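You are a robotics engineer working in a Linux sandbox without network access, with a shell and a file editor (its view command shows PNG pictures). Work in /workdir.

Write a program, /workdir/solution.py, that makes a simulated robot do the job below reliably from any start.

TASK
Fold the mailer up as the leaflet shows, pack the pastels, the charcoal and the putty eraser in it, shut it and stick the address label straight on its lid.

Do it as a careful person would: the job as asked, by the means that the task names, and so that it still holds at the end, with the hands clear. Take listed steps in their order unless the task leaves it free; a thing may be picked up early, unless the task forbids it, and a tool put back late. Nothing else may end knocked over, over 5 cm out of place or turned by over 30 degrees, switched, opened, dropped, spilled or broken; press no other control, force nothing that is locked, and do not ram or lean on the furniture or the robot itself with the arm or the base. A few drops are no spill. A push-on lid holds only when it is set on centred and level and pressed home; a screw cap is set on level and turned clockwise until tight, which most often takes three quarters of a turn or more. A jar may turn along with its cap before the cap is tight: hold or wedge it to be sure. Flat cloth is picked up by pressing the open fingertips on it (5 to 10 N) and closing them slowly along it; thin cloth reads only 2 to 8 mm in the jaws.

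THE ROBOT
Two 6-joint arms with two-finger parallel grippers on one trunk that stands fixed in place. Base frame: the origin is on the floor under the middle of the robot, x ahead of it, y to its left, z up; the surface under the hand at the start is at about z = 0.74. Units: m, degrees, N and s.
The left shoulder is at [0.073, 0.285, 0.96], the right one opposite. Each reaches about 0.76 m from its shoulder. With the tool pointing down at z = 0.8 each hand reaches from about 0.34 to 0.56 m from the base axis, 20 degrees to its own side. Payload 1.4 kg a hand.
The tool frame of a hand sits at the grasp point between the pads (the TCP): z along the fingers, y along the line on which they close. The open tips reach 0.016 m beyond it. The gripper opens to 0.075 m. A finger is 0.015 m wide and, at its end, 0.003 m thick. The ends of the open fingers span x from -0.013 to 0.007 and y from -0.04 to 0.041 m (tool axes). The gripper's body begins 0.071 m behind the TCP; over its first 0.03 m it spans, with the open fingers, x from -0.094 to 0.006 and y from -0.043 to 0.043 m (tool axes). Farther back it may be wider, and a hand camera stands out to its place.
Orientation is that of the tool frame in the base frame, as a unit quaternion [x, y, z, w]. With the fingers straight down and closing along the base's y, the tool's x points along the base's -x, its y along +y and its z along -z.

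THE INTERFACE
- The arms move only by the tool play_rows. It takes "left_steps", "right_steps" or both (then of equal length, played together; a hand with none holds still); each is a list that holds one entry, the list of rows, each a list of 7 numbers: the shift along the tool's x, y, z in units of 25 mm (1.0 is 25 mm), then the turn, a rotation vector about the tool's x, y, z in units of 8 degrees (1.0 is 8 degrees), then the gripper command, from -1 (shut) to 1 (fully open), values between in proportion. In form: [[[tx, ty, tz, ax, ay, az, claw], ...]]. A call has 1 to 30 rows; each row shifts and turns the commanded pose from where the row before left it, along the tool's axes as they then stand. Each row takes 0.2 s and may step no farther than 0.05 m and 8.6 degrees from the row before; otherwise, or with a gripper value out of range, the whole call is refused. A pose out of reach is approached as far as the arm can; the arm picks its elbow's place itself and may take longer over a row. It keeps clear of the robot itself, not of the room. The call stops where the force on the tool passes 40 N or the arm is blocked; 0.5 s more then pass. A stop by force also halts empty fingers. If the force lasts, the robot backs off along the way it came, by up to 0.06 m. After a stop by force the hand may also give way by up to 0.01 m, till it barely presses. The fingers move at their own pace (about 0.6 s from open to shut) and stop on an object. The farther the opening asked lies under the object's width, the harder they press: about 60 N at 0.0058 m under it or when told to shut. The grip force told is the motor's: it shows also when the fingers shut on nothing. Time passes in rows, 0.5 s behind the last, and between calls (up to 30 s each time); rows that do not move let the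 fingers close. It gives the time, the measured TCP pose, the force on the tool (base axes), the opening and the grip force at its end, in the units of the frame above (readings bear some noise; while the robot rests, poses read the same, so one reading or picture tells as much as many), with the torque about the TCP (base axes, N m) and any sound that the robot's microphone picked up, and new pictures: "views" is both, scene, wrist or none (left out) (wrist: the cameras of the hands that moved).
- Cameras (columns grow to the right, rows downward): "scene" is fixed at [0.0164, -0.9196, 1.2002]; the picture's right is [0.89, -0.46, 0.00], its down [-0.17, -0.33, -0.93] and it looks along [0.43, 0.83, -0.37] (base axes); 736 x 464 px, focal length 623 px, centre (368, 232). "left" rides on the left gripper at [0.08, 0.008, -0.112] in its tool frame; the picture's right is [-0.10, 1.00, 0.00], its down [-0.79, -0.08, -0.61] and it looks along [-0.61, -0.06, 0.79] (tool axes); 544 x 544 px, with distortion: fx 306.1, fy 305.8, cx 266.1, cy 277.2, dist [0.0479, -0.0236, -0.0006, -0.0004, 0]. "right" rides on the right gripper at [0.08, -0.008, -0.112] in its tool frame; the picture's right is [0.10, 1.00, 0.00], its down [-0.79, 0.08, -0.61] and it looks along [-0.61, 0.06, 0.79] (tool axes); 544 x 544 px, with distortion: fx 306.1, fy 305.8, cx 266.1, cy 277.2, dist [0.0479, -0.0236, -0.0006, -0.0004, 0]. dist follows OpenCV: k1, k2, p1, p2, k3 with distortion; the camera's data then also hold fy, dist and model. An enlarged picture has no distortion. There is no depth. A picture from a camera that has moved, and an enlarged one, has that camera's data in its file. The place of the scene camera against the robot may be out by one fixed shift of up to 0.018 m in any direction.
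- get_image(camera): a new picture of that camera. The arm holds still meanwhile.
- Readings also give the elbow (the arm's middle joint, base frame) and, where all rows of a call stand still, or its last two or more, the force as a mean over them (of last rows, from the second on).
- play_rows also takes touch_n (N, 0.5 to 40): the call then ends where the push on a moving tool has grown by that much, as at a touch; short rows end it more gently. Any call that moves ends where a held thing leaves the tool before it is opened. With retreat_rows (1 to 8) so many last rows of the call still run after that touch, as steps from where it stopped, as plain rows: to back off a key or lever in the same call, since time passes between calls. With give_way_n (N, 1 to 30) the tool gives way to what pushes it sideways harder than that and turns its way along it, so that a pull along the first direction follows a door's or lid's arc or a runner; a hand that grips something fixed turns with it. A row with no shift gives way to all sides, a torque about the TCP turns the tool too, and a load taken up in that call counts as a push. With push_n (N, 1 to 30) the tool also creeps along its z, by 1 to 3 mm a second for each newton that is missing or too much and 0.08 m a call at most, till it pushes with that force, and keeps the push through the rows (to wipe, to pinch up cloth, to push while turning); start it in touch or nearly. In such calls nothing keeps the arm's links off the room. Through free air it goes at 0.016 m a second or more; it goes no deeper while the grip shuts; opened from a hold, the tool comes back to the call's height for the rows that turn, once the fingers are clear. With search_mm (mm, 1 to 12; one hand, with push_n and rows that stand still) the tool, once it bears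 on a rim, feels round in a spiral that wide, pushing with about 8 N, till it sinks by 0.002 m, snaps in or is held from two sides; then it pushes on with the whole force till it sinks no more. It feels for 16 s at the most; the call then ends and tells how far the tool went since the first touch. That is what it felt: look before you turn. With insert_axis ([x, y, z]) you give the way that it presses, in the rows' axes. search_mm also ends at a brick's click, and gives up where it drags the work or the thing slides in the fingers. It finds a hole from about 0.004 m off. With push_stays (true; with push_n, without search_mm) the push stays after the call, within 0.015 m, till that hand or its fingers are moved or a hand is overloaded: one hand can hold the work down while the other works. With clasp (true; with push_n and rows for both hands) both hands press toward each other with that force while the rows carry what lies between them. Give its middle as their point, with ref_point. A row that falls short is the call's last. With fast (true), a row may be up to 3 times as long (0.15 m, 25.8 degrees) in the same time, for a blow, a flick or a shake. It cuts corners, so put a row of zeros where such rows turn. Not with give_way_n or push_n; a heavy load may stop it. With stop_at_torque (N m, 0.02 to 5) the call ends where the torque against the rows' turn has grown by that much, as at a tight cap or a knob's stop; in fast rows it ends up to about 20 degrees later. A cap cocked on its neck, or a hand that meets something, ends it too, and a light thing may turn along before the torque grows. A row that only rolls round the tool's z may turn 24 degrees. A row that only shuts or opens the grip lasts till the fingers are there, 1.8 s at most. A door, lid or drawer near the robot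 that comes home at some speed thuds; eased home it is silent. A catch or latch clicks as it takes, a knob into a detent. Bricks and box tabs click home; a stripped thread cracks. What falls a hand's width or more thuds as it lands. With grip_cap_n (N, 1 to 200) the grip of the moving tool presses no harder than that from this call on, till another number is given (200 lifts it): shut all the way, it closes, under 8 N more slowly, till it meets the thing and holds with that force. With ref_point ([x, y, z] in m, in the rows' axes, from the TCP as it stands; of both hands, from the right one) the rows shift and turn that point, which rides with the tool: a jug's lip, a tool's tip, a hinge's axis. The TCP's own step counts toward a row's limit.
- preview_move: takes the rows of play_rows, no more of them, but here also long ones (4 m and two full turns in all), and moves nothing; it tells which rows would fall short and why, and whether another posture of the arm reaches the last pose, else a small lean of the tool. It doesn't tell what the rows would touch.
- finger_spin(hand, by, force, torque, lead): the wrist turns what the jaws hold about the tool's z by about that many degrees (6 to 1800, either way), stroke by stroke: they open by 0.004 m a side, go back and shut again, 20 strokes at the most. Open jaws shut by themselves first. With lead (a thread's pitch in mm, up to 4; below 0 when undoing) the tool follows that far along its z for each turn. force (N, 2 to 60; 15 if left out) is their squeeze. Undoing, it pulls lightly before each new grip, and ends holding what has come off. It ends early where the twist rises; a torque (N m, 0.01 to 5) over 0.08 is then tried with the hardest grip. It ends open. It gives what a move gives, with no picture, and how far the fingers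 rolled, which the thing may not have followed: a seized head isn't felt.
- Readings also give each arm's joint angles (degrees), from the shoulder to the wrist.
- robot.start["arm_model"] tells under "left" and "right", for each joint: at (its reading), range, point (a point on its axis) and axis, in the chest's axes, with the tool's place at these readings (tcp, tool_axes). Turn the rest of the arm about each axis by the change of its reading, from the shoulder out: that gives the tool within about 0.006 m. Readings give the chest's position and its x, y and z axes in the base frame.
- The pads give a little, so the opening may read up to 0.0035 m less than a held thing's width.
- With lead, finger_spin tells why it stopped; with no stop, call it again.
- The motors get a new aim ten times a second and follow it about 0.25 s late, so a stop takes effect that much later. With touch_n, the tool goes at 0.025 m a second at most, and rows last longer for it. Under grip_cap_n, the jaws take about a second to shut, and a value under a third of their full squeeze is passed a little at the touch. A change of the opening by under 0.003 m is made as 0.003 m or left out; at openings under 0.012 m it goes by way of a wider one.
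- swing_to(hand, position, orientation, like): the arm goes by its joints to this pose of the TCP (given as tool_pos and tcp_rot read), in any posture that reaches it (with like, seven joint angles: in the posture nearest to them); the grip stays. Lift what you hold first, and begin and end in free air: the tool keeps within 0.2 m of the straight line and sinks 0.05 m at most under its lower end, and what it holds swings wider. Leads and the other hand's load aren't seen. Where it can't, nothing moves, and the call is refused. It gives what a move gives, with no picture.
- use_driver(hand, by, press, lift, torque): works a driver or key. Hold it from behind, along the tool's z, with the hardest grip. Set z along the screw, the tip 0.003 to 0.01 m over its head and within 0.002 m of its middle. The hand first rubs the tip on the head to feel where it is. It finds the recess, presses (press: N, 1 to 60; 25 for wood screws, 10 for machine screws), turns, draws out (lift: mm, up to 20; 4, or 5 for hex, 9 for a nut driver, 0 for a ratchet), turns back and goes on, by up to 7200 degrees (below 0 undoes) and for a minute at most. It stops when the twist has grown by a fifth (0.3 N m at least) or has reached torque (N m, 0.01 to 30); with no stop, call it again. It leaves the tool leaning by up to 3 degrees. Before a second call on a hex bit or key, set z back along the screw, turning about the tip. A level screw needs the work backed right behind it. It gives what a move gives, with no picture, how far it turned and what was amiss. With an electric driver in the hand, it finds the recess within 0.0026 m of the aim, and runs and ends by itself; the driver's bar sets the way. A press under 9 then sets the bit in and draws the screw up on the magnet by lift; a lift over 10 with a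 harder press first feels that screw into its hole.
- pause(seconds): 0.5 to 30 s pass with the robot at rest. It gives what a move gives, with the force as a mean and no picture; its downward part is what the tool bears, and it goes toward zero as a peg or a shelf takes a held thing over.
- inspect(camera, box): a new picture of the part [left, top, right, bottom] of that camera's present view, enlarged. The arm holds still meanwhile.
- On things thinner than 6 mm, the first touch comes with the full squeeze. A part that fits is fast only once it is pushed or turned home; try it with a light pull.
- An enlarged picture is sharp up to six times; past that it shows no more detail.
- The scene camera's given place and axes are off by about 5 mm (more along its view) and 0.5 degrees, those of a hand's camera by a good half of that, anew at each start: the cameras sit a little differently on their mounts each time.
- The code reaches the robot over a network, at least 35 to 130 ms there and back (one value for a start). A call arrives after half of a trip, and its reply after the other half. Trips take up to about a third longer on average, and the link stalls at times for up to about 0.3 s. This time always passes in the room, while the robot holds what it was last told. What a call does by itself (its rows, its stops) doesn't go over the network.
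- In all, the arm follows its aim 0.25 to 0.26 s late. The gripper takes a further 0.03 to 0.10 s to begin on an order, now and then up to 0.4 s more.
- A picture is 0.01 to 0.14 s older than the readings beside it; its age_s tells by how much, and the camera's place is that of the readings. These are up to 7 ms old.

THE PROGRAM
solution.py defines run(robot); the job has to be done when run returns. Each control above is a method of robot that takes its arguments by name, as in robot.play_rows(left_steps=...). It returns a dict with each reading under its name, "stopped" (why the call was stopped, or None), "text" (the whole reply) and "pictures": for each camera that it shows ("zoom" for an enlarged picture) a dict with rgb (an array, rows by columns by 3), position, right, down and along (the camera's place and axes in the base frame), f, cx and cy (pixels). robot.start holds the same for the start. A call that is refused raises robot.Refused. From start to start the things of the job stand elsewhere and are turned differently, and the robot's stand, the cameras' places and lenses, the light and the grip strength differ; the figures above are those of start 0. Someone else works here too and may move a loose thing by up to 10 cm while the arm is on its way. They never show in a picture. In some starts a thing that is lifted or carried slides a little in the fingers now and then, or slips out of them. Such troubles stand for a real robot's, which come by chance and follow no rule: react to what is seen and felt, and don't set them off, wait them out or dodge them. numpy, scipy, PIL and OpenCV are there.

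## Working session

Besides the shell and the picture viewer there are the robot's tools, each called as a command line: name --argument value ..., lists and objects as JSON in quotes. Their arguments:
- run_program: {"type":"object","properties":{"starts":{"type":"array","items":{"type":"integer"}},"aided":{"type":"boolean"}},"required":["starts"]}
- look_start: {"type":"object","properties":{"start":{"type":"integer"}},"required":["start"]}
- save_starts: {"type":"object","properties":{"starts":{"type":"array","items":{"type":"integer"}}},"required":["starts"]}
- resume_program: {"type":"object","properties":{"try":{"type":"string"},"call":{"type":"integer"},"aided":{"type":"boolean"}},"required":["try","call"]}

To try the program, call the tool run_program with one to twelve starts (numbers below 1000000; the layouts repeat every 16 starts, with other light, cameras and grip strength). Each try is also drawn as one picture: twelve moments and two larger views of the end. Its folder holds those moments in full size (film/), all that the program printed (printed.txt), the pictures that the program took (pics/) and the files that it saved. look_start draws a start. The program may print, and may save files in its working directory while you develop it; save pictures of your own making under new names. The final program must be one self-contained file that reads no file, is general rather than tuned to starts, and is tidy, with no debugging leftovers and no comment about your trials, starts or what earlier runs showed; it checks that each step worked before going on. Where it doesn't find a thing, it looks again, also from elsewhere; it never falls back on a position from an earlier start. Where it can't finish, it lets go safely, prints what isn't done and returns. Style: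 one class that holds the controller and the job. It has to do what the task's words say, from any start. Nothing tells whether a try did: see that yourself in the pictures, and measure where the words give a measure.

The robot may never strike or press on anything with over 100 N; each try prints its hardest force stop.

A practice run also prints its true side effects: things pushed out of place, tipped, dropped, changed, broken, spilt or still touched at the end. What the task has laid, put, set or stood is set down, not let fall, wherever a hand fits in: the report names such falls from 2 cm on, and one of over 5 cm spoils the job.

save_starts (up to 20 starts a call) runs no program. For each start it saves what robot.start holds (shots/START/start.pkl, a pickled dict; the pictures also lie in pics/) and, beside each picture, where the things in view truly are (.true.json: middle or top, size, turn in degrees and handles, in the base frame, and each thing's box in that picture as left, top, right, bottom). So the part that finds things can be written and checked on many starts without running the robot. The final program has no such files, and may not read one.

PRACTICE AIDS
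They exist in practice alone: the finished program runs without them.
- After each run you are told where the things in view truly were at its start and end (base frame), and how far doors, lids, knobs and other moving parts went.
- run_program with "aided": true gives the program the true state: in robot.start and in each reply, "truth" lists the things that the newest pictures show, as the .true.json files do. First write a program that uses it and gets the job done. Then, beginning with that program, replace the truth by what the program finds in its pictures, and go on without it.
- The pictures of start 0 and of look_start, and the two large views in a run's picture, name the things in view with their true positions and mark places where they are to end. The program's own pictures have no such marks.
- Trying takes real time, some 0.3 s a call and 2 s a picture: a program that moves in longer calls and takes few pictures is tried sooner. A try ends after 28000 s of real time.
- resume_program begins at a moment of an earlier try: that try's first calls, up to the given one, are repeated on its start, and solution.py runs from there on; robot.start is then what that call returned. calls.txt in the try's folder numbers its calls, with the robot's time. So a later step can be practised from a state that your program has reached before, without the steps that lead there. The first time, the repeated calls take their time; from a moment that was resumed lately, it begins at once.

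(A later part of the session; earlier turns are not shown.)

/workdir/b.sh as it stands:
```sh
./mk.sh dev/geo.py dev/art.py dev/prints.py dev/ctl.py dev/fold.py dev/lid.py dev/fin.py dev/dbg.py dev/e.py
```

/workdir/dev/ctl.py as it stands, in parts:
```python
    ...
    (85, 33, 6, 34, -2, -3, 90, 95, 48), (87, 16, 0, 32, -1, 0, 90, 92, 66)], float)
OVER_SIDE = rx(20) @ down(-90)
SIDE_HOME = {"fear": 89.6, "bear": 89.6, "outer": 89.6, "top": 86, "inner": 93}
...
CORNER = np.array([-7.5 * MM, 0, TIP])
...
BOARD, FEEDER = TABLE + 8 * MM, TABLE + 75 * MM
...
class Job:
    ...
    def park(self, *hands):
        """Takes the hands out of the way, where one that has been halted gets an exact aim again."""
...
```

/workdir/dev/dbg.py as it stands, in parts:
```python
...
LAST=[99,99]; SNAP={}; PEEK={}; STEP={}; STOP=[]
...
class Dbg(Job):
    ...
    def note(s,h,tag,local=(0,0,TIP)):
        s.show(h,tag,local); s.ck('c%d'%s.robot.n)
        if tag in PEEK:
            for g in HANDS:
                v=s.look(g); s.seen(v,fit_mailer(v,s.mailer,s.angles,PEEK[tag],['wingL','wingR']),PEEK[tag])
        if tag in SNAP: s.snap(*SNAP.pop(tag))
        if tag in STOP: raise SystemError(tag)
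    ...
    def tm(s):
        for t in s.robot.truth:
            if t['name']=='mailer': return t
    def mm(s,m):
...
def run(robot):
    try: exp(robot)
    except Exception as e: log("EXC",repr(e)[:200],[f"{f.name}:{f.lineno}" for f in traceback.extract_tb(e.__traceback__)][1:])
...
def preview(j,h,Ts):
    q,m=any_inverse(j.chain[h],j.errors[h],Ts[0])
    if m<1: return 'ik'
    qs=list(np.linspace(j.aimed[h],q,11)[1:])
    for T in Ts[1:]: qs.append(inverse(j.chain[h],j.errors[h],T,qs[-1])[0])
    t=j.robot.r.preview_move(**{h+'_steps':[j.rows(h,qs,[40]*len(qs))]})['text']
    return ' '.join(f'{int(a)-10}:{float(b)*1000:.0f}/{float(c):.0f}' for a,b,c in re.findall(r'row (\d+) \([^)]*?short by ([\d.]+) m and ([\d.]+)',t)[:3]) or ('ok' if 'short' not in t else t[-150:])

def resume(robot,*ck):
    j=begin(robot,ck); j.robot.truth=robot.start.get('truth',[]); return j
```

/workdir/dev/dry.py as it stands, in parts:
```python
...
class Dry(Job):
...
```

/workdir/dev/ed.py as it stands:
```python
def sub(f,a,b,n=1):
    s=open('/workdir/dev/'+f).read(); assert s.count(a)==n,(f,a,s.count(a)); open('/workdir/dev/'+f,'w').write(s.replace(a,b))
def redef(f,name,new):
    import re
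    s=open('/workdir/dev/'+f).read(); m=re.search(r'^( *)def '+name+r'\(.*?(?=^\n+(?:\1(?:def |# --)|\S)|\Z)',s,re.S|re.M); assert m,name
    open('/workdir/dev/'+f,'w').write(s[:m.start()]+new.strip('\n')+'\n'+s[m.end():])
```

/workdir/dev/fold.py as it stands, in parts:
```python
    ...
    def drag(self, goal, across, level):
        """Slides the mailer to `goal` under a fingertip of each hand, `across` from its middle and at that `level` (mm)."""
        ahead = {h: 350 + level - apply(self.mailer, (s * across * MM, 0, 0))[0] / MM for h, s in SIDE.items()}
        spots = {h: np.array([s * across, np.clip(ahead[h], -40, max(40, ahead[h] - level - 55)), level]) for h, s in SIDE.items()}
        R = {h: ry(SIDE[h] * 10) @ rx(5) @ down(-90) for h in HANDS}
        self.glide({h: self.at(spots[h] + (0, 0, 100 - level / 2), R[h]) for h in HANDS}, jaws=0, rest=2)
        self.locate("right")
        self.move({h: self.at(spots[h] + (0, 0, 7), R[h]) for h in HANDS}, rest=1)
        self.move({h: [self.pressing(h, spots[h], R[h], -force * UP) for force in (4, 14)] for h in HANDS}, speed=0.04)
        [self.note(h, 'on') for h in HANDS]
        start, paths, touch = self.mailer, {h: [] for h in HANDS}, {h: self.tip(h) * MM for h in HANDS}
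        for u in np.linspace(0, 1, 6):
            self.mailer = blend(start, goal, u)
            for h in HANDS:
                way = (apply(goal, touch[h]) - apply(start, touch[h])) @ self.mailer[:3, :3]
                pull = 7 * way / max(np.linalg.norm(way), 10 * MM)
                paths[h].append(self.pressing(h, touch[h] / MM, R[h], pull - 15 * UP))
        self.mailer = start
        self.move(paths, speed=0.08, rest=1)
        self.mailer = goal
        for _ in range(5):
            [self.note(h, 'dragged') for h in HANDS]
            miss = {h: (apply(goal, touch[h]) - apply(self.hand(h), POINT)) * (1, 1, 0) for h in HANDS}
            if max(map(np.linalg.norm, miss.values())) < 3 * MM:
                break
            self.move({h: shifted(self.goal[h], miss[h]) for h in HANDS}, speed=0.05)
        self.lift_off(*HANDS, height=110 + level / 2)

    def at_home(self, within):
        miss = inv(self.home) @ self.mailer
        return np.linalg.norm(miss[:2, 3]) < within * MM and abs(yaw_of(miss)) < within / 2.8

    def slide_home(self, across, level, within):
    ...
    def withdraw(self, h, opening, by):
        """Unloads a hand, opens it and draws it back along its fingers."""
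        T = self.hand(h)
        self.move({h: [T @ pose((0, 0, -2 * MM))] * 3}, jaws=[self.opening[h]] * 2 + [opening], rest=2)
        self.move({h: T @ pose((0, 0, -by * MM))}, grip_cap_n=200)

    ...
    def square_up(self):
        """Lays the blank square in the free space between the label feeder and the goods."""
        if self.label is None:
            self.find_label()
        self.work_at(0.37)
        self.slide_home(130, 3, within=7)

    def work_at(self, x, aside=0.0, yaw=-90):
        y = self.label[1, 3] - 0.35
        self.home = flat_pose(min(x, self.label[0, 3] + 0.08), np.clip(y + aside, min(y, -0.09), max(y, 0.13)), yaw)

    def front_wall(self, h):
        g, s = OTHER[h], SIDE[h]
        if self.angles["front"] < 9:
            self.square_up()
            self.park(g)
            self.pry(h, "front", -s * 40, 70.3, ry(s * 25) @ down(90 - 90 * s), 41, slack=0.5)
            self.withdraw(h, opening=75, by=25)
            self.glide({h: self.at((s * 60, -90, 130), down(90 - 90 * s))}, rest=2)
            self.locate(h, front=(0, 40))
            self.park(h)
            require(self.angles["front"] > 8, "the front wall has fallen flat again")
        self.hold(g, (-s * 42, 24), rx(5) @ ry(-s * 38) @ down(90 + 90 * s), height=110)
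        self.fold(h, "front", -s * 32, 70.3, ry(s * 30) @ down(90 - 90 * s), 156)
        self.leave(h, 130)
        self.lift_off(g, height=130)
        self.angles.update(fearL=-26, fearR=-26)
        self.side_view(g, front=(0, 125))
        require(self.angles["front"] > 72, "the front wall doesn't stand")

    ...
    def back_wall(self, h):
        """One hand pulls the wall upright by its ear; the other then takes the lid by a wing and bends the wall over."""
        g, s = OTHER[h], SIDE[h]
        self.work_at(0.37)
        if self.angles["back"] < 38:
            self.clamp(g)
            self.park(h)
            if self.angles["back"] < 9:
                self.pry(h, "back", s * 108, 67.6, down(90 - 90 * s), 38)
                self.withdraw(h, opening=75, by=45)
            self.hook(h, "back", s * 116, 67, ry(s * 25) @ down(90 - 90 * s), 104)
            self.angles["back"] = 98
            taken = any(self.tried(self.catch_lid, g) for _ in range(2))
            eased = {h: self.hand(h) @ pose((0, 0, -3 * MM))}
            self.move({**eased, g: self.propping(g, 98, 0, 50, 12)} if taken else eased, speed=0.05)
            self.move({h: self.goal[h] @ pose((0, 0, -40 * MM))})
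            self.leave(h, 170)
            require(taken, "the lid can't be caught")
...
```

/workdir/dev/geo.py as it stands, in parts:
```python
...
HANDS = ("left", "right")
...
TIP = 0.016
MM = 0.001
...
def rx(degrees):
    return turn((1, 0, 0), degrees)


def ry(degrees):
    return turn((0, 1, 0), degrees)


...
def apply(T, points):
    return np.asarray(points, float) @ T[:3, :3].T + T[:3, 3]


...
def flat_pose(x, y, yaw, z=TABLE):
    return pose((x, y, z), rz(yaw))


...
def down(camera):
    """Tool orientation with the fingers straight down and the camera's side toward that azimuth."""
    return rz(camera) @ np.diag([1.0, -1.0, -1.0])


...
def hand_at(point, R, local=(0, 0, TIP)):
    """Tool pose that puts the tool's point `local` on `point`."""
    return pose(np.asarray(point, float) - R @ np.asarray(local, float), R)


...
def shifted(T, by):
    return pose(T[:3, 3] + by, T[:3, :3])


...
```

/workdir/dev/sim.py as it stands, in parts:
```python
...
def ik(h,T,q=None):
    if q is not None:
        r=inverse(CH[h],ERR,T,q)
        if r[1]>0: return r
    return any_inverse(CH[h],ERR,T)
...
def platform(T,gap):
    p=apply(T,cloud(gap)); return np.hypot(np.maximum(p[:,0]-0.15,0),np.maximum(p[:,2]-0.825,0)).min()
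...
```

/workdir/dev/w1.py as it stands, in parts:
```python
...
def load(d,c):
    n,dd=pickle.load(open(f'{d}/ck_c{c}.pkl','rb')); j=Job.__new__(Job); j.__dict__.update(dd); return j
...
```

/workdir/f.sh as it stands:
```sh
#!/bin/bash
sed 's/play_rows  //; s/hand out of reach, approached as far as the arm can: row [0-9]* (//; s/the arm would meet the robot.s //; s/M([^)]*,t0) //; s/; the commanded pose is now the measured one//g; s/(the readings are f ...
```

```bash
cd /workdir; cat runs/088*/log.txt | ./f.sh 90
```

```text
(0.298, 0.33) 46 -30 | 07 m and 0.0 degrees; no clear posture reaches the last pose from h
(0.298, 0.33) 46 -40 | 7 m and 0.0 degrees; no clear posture reaches the last pose from he
(0.298, 0.33) 46 -48 | 9 m and 0.0 degrees; no clear posture reaches the last pose from he
(0.298, 0.33) 40 -40 | 4 m and 0.0 degrees; no clear posture reaches the last pose from he
(0.285, 0.33) 46 -30 |  m and 0.0 degrees; no clear posture reaches the last pose from her
(0.285, 0.33) 46 -40 |  m and 0.0 degrees; no clear posture reaches the last pose from her
(0.285, 0.33) 46 -48 | 11 m and 0.0 degrees; no clear posture reaches the last pose from h
(0.285, 0.33) 40 -40 | 8 m and 0.0 degrees; no clear posture reaches the last pose from he
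(0.285, 0.38) 46 -30 | 4 m and 0.0 degrees; no clear posture reaches the last pose from he
(0.285, 0.38) 46 -40 | 8 m and 0.0 degrees; no clear posture reaches the last pose from he
(0.285, 0.38) 46 -48 | 9 m and 0.0 degrees; no clear posture reaches the last pose from he
(0.285, 0.38) 40 -40 | 8 m and 0.0 degrees; no clear posture reaches the last pose from he
(0.335, 0.28) 46 -30 | ok
(0.335, 0.28) 46 -40 | ok
(0.335, 0.28) 46 -48 | ok
(0.335, 0.28) 40 -40 | ok
(0.335, 0.33) 46 -30 | ok
(0.335, 0.33) 46 -40 | ok
(0.335, 0.33) 46 -48 | ok
(0.335, 0.33) 40 -40 | ok
===== 1 lay the blank square call 26 t 66.0 04:05:07
28 SIGHT label 0.87 341,380,-90 true 348,380,815,-90,0
30 SEE r 0.88/222 mv 0.4,0.5,0.1 err 2,-11,-0 
32 on l p -134.3,36.5,1.1 d -5,-0,-5 F -1,2,18 g0 
32 on r p 136.8,35.9,0.8 d 6,-0,-5 F -2,1,11 g0 
33 dragged l p -137.5,24.8,0.4 d -14,34,-8 F 3,-10,15 g0 
33 dragged r p 145.9,15.4,-0.8 d -4,43,-6 F 3,-12,14 g0 
34 dragged l p -139.6,36.9,0.7 d -8,34,-8 F -0,-10,15 g0 
34 dragged r p 137.3,39.2,-0.6 d -5,40,-6 F 2,-8,12 g0 
35 dragged l p -140.0,37.5,0.6 d -3,33,-8 F -2,-10,16 g0 
35 dragged r p 136.7,38.8,-0.9 d -5,37,-6 F 0,-1,14 g0 
36 dragged l p -138.1,37.0,0.5 d 1,33,-8 F -3,-8,16 g0 
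36 dragged r p 136.8,38.3,-1.1 d -5,34,-6 F 0,-2,16 g0 
37 dragged l p -137.6,36.6,0.4 d 4,32,-8 F -3,-8,19 g0 
37 dragged r p 136.8,38.2,-0.8 d -5,32,-6 F 1,-1,13 g0 
42 SEE r 0.93/395 mv 1.5,-27.1,-5.4 err 2,-12,-0 
44 SEE r 0.85/260 mv 0.5,1.6,-0.0 err 2,-10,-0 
46 on l p -135.0,-3.9,1.0 d -4,-2,-5 F -1,-2,15 g0 
46 on r p 136.7,18.4,0.5 d 7,-1,-6 F -2,1,10 g0 
47 dragged l p -136.2,-11.4,0.9 d -11,33,-6 F 1,-7,14 g0 
47 dragged r p 143.2,1.2,-0.5 d 2,40,-7 F -0,-10,13 g0 
48 dragged l p -136.8,-7.5,1.0 d -9,36,-6 F 1,-11,14 g0 
48 dragged r p 140.5,15.6,-0.2 d -2,43,-7 F 2,-10,13 g0 
49 dragged l p -136.6,-6.4,0.9 d -7,39,-6 F -1,-10,14 g0 
49 dragged r p 139.8,16.8,-0.6 d -5,45,-7 F 5,-12,13 g0 
50 dragged l p -137.3,-1.7,1.2 d -5,37,-7 F -1,-9,13 g0 
50 dragged r p 140.1,17.6,-0.7 d -8,46,-6 F 4,-12,15 g0 
51 dragged l p -137.8,-1.7,1.2 d -2,34,-7 F 0,-2,15 g0 
51 dragged r p 139.8,17.9,-0.5 d -11,46,-7 F 6,-12,14 g0 
56 SEE r 0.94/401 mv -1.2,-21.7,-7.2 err 2,-12,-0 
58 SEE r 0.87/262 mv 0.7,1.8,0.0 err 3,-11,-0 
60 on l p -133.8,-14.2,1.0 d -4,-1,-5 F -1,-2,13 g0 
60 on r p 135.2,15.9,0.6 d 9,-0,-6 F -2,3,11 g0 
61 dragged l p -134.3,-17.4,0.3 d -6,9,-6 F -1,1,20 g0 
61 dragged r p 141.4,0.9,-0.4 d 4,38,-7 F 0,-10,13 g0 
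62 dragged l p -134.6,-16.8,0.8 d -6,11,-7 F -2,-4,18 g0 
62 dragged r p 139.9,9.1,-0.2 d -0,45,-7 F 2,-9,15 g0 
63 dragged l p -134.6,-16.8,0.8 d -5,14,-7 F -2,-4,19 g0 
63 dragged r p 138.7,15.3,-0.3 d -4,46,-7 F 2,-10,13 g0 
64 dragged l p -134.7,-16.2,0.7 d -4,16,-6 F -2,-6,16 g0 
64 dragged r p 138.7,18.3,-0.7 d -7,43,-7 F 4,-11,14 g0 
65 dragged l p -134.6,-16.3,0.8 d -3,18,-7 F -3,-5,15 g0 
65 dragged r p 137.4,17.7,-0.5 d -10,42,-7 F 3,-6,17 g0 
69 SEE r 0.94/399 mv -1.1,-21.6,-7.2 err 2,-12,-0 
71 SEE r 0.86/263 mv 0.7,1.9,-0.0 err 3,-10,-0 
73 on l p -134.2,-14.3,1.1 d -4,-1,-5 F 0,-1,16 g0 
73 on r p 136.4,16.3,0.4 d 7,-0,-6 F -1,-0,11 g0 
74 dragged l p -134.1,-17.5,0.5 d -7,8,-6 F -1,1,20 g0 
74 dragged r p 142.2,2.6,-0.4 d 4,37,-7 F 0,-9,12 g0 
75 dragged l p -135.3,-16.5,0.7 d -6,10,-6 F -1,-4,17 g0 
75 dragged r p 140.9,12.5,-0.1 d -0,41,-7 F 1,-9,13 g0 
76 dragged l p -135.2,-16.4,0.6 d -5,12,-6 F -2,-4,18 g0 
76 dragged r p 140.4,13.3,-0.3 d -4,44,-7 F 4,-11,12 g0 
77 dragged l p -134.7,-16.8,0.6 d -5,14,-6 F -1,-4,19 g0 
77 dragged r p 141.5,14.3,-0.3 d -9,46,-7 F 5,-13,13 g0 
78 dragged l p -134.2,-16.9,0.6 d -5,17,-6 F -2,-5,18 g0 
78 dragged r p 138.7,21.2,-0.2 d -12,41,-7 F 4,-9,13 g0 
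83 SEE r 0.93/401 mv -1.4,-21.8,-7.2 err 2,-13,-0 
83 TROUBLE the mailer won't slide to its working place ['square_up:1275', 'slide_home:1057
EXC SystemError('troubles') ['exp:2042', 'run:1912', 'attempt:1879', 'tried:1874', 'troubl
```

```bash
cd /workdir; ls runs/088_start9/pics | tail -4; ls runs/088_start9/film | tr '\n' ' '; python3 - <<'EOF'
import cv2,glob,numpy as np
a=cv2.imread(sorted(glob.glob('/workdir/runs/088_start9/pics/*right.png'))[-1]); b=cv2.imread(sorted(glob.glob('/workdir/runs/088_start9/pics/*right.png'))[-2])
cv2.imwrite('/workdir/v/m.png',cv2.resize(np.hstack([a[:400],b[:400]]),None,fx=0.9,fy=0.9))
EOF
```

```text
110_right.json
110_right.png
124_right.json
124_right.png
00_62s.png 01_67s.png 02_73s.png 03_85s.png 04_94s.png 05_99s.png 06_105s.png 07_115s.png 08_121s.png 09_138s.png 10_146s.png 11_152s.png 
```

View /workdir/v/m.png

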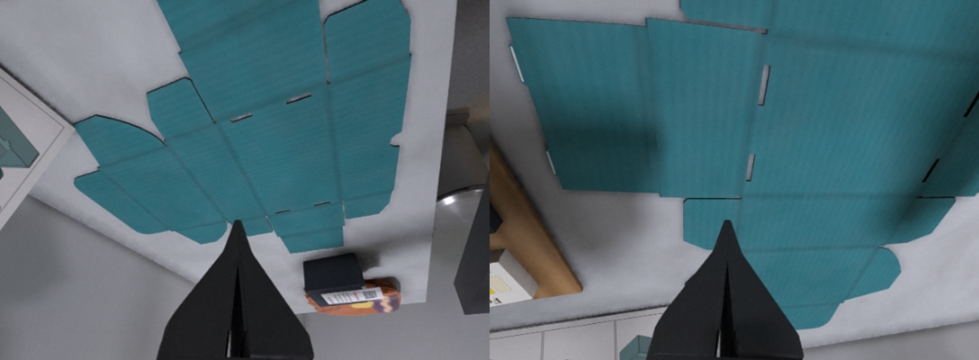

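```bash
cd /workdir; python3 - <<'EOF'
exec(open('/workdir/dev/ed.py').read())
sub('fold.py','''        self.work_at(0.37)
        self.slide_home(130, 3, within=7)
''','''        if apply(self.mailer, WING_CORNER)[1] < self.label[1, 3] - 0.497:
            self.work_at(min(0.37, self.label[0, 3] - 0.02))
            self.slide_home(130, 3, within=10)
        self.work_at(0.37)
        self.slide_home(130, 3, within=7)
''')
sub('fold.py','''        """Lays the blank square in the free space between the label feeder and the goods."""''','''        """Lays the blank square between the label feeder and the goods; one whose lid would catch on the leaflet is
        turned short of it first."""''')
sub('ctl.py','''OVER_SIDE = ''','''WING_CORNER = np.array([141, 243, 0]) * MM
OVER_SIDE = ''')
sub('fold.py','self.withdraw(h, opening=75, by=45)','self.withdraw(h, opening=75, by=32)')
sub('fold.py','''            [self.note(h, 'dragged') for h in HANDS]
''','')
sub('fold.py','''        [self.note(h, 'on') for h in HANDS]
''','')
sub('fold.py','''            self.square_up()
            self.park(g)''','''            if not self.at_home(10):
                self.square_up()
            self.park(g)''')
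s=open('/workdir/dev/dbg.py').read(); i=s.index("    return ' '.join(f'{int(a)-10}"); k=s.index('\n',i)
open('/workdir/dev/dbg.py','w').write(s[:i]+"    return t"+s[k:])
EOF
cat > dev/e.py <<'EOF'
def exp(robot):
    j=resume(robot,'085_start9','1'); LAST[:]=2,0
    out={}
    for L in ((.298,.33),(.288,.33),(.298,.38),(.288,.38)):
        lab=flat_pose(*L,-90,FEEDER)
        for p,r in ((46,-15),(46,-30),(46,-40),(46,-48),(40,-30),(40,-40),(52,-30),(52,-40)):
            R=rx(p)@ry(r)@down(0)
            for y,z in ((-20,125),(-50,50),(-65,60),(-58,22),(-50,14),(-39,3)):
                out[L,p,r,y,z]=preview(j,'left',[lab@hand_at(np.array([-4,y,z])*MM,R,CORNER)])
    pickle.dump(out,open('pv.pkl','wb'))
    j.run(1)
EOF
./b.sh; grep -n 'wing' dev/geo.py | head -3 | cut -c1-200
```

```text
built
124:    wing = [(87.1, 131.5), (97, 133.5), (107, 137.3), (117, 143.8), (127, 152.6), (137.8, 165.2),
143:                ("wing", "lid", 87.1, wing)):
429:    swing = chain.axes[0, 2] * np.degrees(np.arctan2(reach[1], reach[0]))
```

resume_program --try "085_start9" --call 26 --aided true

```text
start 9: the program ran to its end; ended at 137 s after 233 calls; force stops 0; side effects: none; picture: runs/089_start9/film.png
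truly, at the start (base frame, m): mailer middle [0.294, 0.007, 0.741], turned -96.0 degrees; pastels middle [0.463, -0.331, 0.757], turned -86.0 degrees; mailer inside top [0.298, 0.006, 0.743], turned -96.0 degrees; charcoal middle [0.388, -0.332, 0.756], turned -92.0 degrees; putty eraser middle [0.325, -0.344, 0.756], turned -81.0 degrees; label middle [0.348, 0.38, 0.815], turned -90.0 degrees; picking board middle [0.398, -0.332, 0.744], turned -89.0 degrees; mailer front wall middle [0.2, 0.016, 0.741], turned to -0.0 degrees (shut 90.0, open 0.0); mailer left outer wall middle [0.307, 0.14, 0.741], turned to -0.0 degrees (shut 90.0, open 0.0); mailer left front ear middle [0.213, 0.137, 0.741], turned to -0.0 degrees (shut 90.0, open 0.0); mailer left wall top middle [0.311, 0.179, 0.741], turned to 0.0 degrees (shut 90.0, open 0.0); mailer right inner wall middle [0.272, -0.203, 0.741], turned to 0.0 degrees (shut 90.0, open 0.0); mailer back wall middle [0.388, -0.003, 0.741], turned to -0.0 degrees (shut 90.0, open 0.0); mailer left back ear middle [0.398, 0.118, 0.741], turned to 0.0 degrees (shut 90.0, open 0.0); mailer right wall top middle [0.276, -0.165, 0.741], turned to 0.0 degrees (shut 90.0, open 0.0); mailer left inner wall middle [0.315, 0.217, 0.741], turned to 0.0 degrees (shut 90.0, open 0.0)
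truly, at the end (base frame, m): mailer middle [0.378, 0.031, 0.742], turned -89.0 degrees; pastels middle [0.463, -0.331, 0.757], turned -86.0 degrees; mailer inside top [0.382, 0.031, 0.743], turned -89.0 degrees; charcoal middle [0.388, -0.332, 0.756], turned -92.0 degrees; putty eraser middle [0.325, -0.344, 0.756], turned -81.0 degrees; label middle [0.348, 0.38, 0.815], turned -90.0 degrees; mailer right wall top middle [0.379, -0.142, 0.742], turned to 0.2 degrees (shut 90.0, open 0.0); mailer right outer wall middle [0.379, -0.103, 0.742], turned to -0.0 degrees (shut 90.0, open 0.0); label feeder middle [0.374, 0.38, 0.777], turned -90.0 degrees; mailer right inner wall middle [0.38, -0.18, 0.742], turned to 0.0 degrees (shut 90.0, open 0.0); mailer right front ear middle [0.286, -0.091, 0.742], turned to 0.0 degrees (shut 90.0, open 0.0); mailer right back ear middle [0.472, -0.09, 0.742], turned to 0.0 degrees (shut 90.0, open 0.0); mailer left inner wall middle [0.376, 0.242, 0.742], turned to 0.0 degrees (shut 90.0, open 0.0); mailer front wall middle [0.284, 0.03, 0.742], turned to 0.0 degrees (shut 90.0, open 0.0); mailer left wall top middle [0.376, 0.204, 0.742], turned to 0.2 degrees (shut 90.0, open 0.0); picking board middle [0.398, -0.332, 0.744], turned -89.0 degrees
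truly, parts that move: mailer front wall turns from 90 (shut) to 0 (open) degrees: -0 at the start, -0 to -0 on the way, 0 at the end; mailer left outer wall turns from 90 (shut) to 0 (open) degrees: -0 at the start, -0 to -0 on the way, -0 at the end; mailer left front ear turns from 90 (shut) to 0 (open) degrees: -0 at the start, -0 to -0 on the way, 0 at the end; mailer left wall top turns from 90 (shut) to 0 (open) degrees: 0 at the start, 0 to 0.2 on the way, 0.2 at the end; mailer right inner wall turns from 90 (shut) to 0 (open) degrees: 0 at the start, 0 to 0 on the way, 0 at the end; mailer back wall turns from 90 (shut) to 0 (open) degrees: -0 at the start, -0 to -0 on the way, -0 at the end; mailer left back ear turns from 90 (shut) to 0 (open) degrees: 0 at the start, 0 to 0 on the way, 0 at the end; mailer right wall top turns from 90 (shut) to 0 (open) degrees: 0 at the start, 0 to 0.2 on the way, 0.2 at the end
```

```bash
cd /workdir; cat runs/089*/log.txt | ./f.sh 110; python3 - <<'EOF'
import pickle,re
o=pickle.load(open('/workdir/runs/089_start9/pv.pkl','rb'))
print(o[(.298,.33),46,-30,-65,60][-420:])
rows={}
for (L,p,r,y,z),t in o.items():
    m=re.findall(r'short by ([\d.]+) m and ([\d.]+)',t)
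    rows.setdefault((p,r),{}).setdefault(L,[]).append('.' if not m else '%.0f'%(float(m[-1][0])*1000)+('' if 'no clear posture' in t else '?'))
for k,v in rows.items(): print(k,' | '.join(' '.join(x) for x in v.values()))
EOF
```

```text
===== 1 lay the blank square call 26 t 66.0 04:08:05
28 SIGHT label 0.87 341,380,-90 true 348,380,815,-90,0
30 SEE r 0.89/223 mv 0.5,0.9,0.0 err 3,-11,-0 
42 SEE r 0.91/406 mv 4.6,-8.1,-0.4 err 2,-12,-0 
44 SEE r 0.86/228 mv 0.2,1.2,0.1 err 2,-11,-0 
54 SEE r 0.93/413 mv 0.7,-7.3,0.7 err 0,-13,-0 
56 SEE r 0.85/272 mv 0.9,1.9,-0.1 err 1,-11,-0 
67 SEE r 0.93/416 mv 0.4,-5.1,0.1 err 1,-13,-1 
===== 2 fold up the front wall call 67 t 136.9 04:09:03
EXC SystemError('last') ['exp:2049', 'run:1915', 'starting:1956']
left hand would fall short: row 9, 10 (row 9: the arm would meet the robot's body; short by 0.007 m and 11.0 degrees; no clear posture reaches the last pose from here; it does with the tool turned by [5.0, 13.0, -5.0] degrees about the base axes)
(46, -15) . . 4 10 6 10 | . 6 5 4 12 8 | . . 8 7 6 8 | . 6 7 10 10 7
(46, -30) . 5 7 7 5 5 | . 6 5 4 11 4 | . . . 5 3 4 | . . . 10 7 11
(46, -40) . . 5 5 7 . | . 4 4 11 7 7 | . . . 8 5 . | . 3 . 6 9 5
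(46, -48) . . 2 3 4 . | . 3 4 8 4 4 | . . . 5 . . | . 3 2 9 6 .
(40, -30) . . 6 4 11 3 | . . 7 8 8 12 | . . . 10 9 3 | . . . 6 5 10
(40, -40) . . 3 3 6 . | . . 6 8 6 6 | . . . 8 5 . | . . . 5 9 5
(52, -30) . 5 4 11 6 7 | . 3 7 8 4 6 | . 3 . 6 4 5 | . 6 4 10 7 4
(52, -40) . 3 3 6 7 . | . 2 6 5 8 7 | . 4 3 7 6 . | . 6 4 5 9 5
```

```bash
cd /workdir; cat > /tmp/a.py <<'EOF'
__name__='x'; exec(open('/workdir/dev/dry.py').read())
for h,az in (('left',0),('left',180),('right',0),('right',180)):
  for p in (36,46,58):
    out=[]
    for r in (-70,-60,-50,-40,-20,20,30,40,50,60,70):
        R=rx(p)@ry(r)@down(az); b=[];m=[]
        C=np.array([7.3*MM*(1 if (r>0)==(az==0) else -1),0,TIP])
        for L in ((.284,.33),(.284,.385)):
            lab=flat_pose(*L,-90,FEEDER)
            T=lab@hand_at(np.array([np.sign(r)*4,-39,3])*MM,R,C); b.append(platform(T,0.04)*1000); m.append(min(ik(h,T)[1],ik(h,shifted(T,(0.02,0,0.1)))[1]))
        if max(m)>2: out.append('%d:b%.0f m%.0f,%.0f'%(r,b[0],*m))
    print(h,az,p,' | '.join(out))
lab=flat_pose(.284,.385,-90,FEEDER)
for r in (-40,-55): print(np.round(ik('left',lab@hand_at(np.array([-4,-39,3])*MM,rx(46)@ry(r)@down(0),CORNER))[0]))
print(j.chain['left'].__dict__.keys() if 0 else '', Dry(.3,0).chain['left'].__dict__.get('ranges',''))
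EOF
python3 /tmp/a.py; grep -n 'def make_chain' -A8 dev/geo.py | cut -c1-150
```

```text
left 0 36 -60:b26 m6,-4 | -50:b26 m16,6 | -40:b27 m25,16 | -20:b29 m16,28
left 0 46 -60:b20 m5,-5 | -50:b14 m16,6 | -40:b15 m27,17 | -20:b16 m12,26
left 0 58 -60:b17 m2,-8 | -50:b11 m14,3 | -40:b2 m25,15 | -20:b0 m10,25
left 180 36 20:b29 m3,-161 | 30:b28 m10,-1 | 40:b27 m19,6 | 50:b26 m29,15 | 60:b26 m18,24 | 70:b31 m7,21
left 180 46 30:b15 m6,-9 | 40:b15 m16,0 | 50:b14 m27,12 | 60:b20 m19,20 | 70:b30 m6,18
left 180 58 30:b0 m3,-42 | 40:b1 m15,-5 | 50:b11 m21,9 | 60:b17 m17,14 | 70:b32 m3,14
right 0 36 40:b27 m35,-99 | 50:b26 m61,-99 | 60:b27 m60,50 | 70:b27 m44,52
right 0 46 40:b14 m47,-99 | 50:b15 m59,32 | 60:b16 m54,50 | 70:b16 m39,51
right 0 58 30:b0 m20,-99 | 40:b0 m51,-99 | 50:b0 m56,43 | 60:b0 m45,47 | 70:b1 m33,45
right 180 36 
right 180 46 
right 180 58 
[-67.  35. 128.  52.  40. -11.]
[-63.  50. 113.  71.  42. -23.]
 
395:def make_chain(model, chest):
396-    axes = unit(np.array(model["axis"])[JOINTS])
397-    cross = [np.cross(np.eye(3), a) for a in axes]
398-    return SimpleNamespace(at=np.array(model["at"])[JOINTS], limits=np.array(model["range"])[JOINTS], axes=axes,
399-                           points=np.array(model["point"])[JOINTS] + chest, cross=[(K, K @ K) for K in cross],
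400-                           tool=pose(model["tcp"] + chest, Rotation.from_matrix(np.transpose(model["tool_axes"])).as_matrix()))
401-
402-
403-def forward(chain, q):
```

```bash
cd /workdir && ls dev bak runs | head -150 && cat b.sh f.sh && wc dev/*.py
```

```text
bak:
dev_062
dev_065
dev_066
dev_073
dev_078
dev_085

dev:
art.py
cal1.pkl
cal1.py
cal2.py
cal3.py
cal4.py
caldes.py
ctl.py
dbg.py
dry.py
e.py
ed.py
f1.py
fin.py
fold.py
geo.py
geo1.py
geo2.npy
geo2.py
hv.py
items.py
lay.py
lib0.py
lid.py
lid_old.py
mont.py
o1.py
o2.py
p5.py
poses.npy
prints.py
prys.py
r10.py
r11.py
r12.py
r13.py
r14.py
r15.py
r2.py
r3.py
r4.py
r5.py
r6.py
r7.py
r8.py
r9.py
roll.npy
roll1.py
seestat.py
sim.py
t1.py
t2.py
t3.py
t4.py
t5.py
t6.py
t7.py
t8.py
t9.py
track.py
vis0.py
vm.py
vs.py
vt.py
w1.py

runs:
002_start0
003_start11
004_start11
005_start11
005_start15
005_start6
006_start7
007_start13
008_start13
009_start13
010_start13
011_start13
012_start13
013_start13
014_start13
015_start13
016_start13
017_start13
018_start13
019_start13
020_start1
020_start13
020_start7
021_start13
022_start13
023_start13
024_start13
025_start13
026_start13
027_start13
028_start13
029_start13
030_start13
031_start13
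032_start13
033_start13
034_start13
035_start13
036_start13
037_start13
038_start13
039_start13
040_start13
041_start13
042_start13
043_start13
044_start13
045_start13
046_start13
047_start13
048_start13
049_start13
050_start13
051_start13
052_start13
053_start13
054_start13
055_start13
056_start13
057_start13
058_start13
059_start13
060_start13
061_start13
062_start13
063_start13
064_start13
065_start13
066_start1
066_start10
066_start2
066_start7
067_start2
068_start2
./mk.sh dev/geo.py dev/art.py dev/prints.py dev/ctl.py dev/fold.py dev/lid.py dev/fin.py dev/dbg.py dev/e.py
#!/bin/bash
sed 's/play_rows  //; s/hand out of reach, approached as far as the arm can: row [0-9]* (//; s/the arm would meet the robot.s //; s/M([^)]*,t0) //; s/; the commanded pose is now the measured one//g; s/(the readings are from after the stop)//g' | cut -c1-${1:-140}
   118    917   6878 dev/art.py
    17     55   1366 dev/cal1.py
    30    117   2371 dev/cal2.py
    24     69   1166 dev/cal3.py
    45    161   2890 dev/cal4.py
    41    113   2375 dev/caldes.py
   342   2343  17861 dev/ctl.py
   119    510   7579 dev/dbg.py
    72    348   4897 dev/dry.py
    11     22    531 dev/e.py
     6     19    408 dev/ed.py
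    28     71   1644 dev/f1.py
   242   1444  12553 dev/fin.py
   542   3403  28378 dev/fold.py
   450   2806  20065 dev/geo.py
    30     97   1431 dev/geo1.py
    49    113   3065 dev/geo2.py
    19     47   1103 dev/hv.py
     5     20    295 dev/items.py
    29    119   1905 dev/lay.py
    71    214   3352 dev/lib0.py
   150    963   8486 dev/lid.py
   126    809   7051 dev/lid_old.py
    13     42    632 dev/mont.py
    19     82   1131 dev/o1.py
     7     23    511 dev/o2.py
    23     86   2114 dev/p5.py
    75    740   5137 dev/prints.py
    11     62    625 dev/prys.py
    12     27    961 dev/r10.py
    20     98   1966 dev/r11.py
    20     57   1042 dev/r12.py
    18     60   1245 dev/r13.py
    14     34   1011 dev/r14.py
     8     21    679 dev/r15.py
    36    234   3555 dev/r2.py
     7     11    707 dev/r3.py
    41    297   4467 dev/r4.py
    23     92   1879 dev/r5.py
    10     67    764 dev/r6.py
     8     54    669 dev/r7.py
     7     21    454 dev/r8.py
    20     81   1295 dev/r9.py
    20     46   1515 dev/roll1.py
    12     64    650 dev/seestat.py
    82    306   5193 dev/sim.py
    22     76   1715 dev/t1.py
     9     30    767 dev/t2.py
    23     86   1449 dev/t3.py
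     5     14    375 dev/t4.py
    17     46    713 dev/t5.py
    23     69   1142 dev/t6.py
     6     14    319 dev/t7.py
    12     40    812 dev/t8.py
    11     44    657 dev/t9.py
    14     57    658 dev/track.py
   127    326   8003 dev/vis0.py
     6     25    407 dev/vm.py
     7     25    387 dev/vs.py
    20    122   1665 dev/vt.py
    14     46    779 dev/w1.py
  3388  18405 195700 total
```

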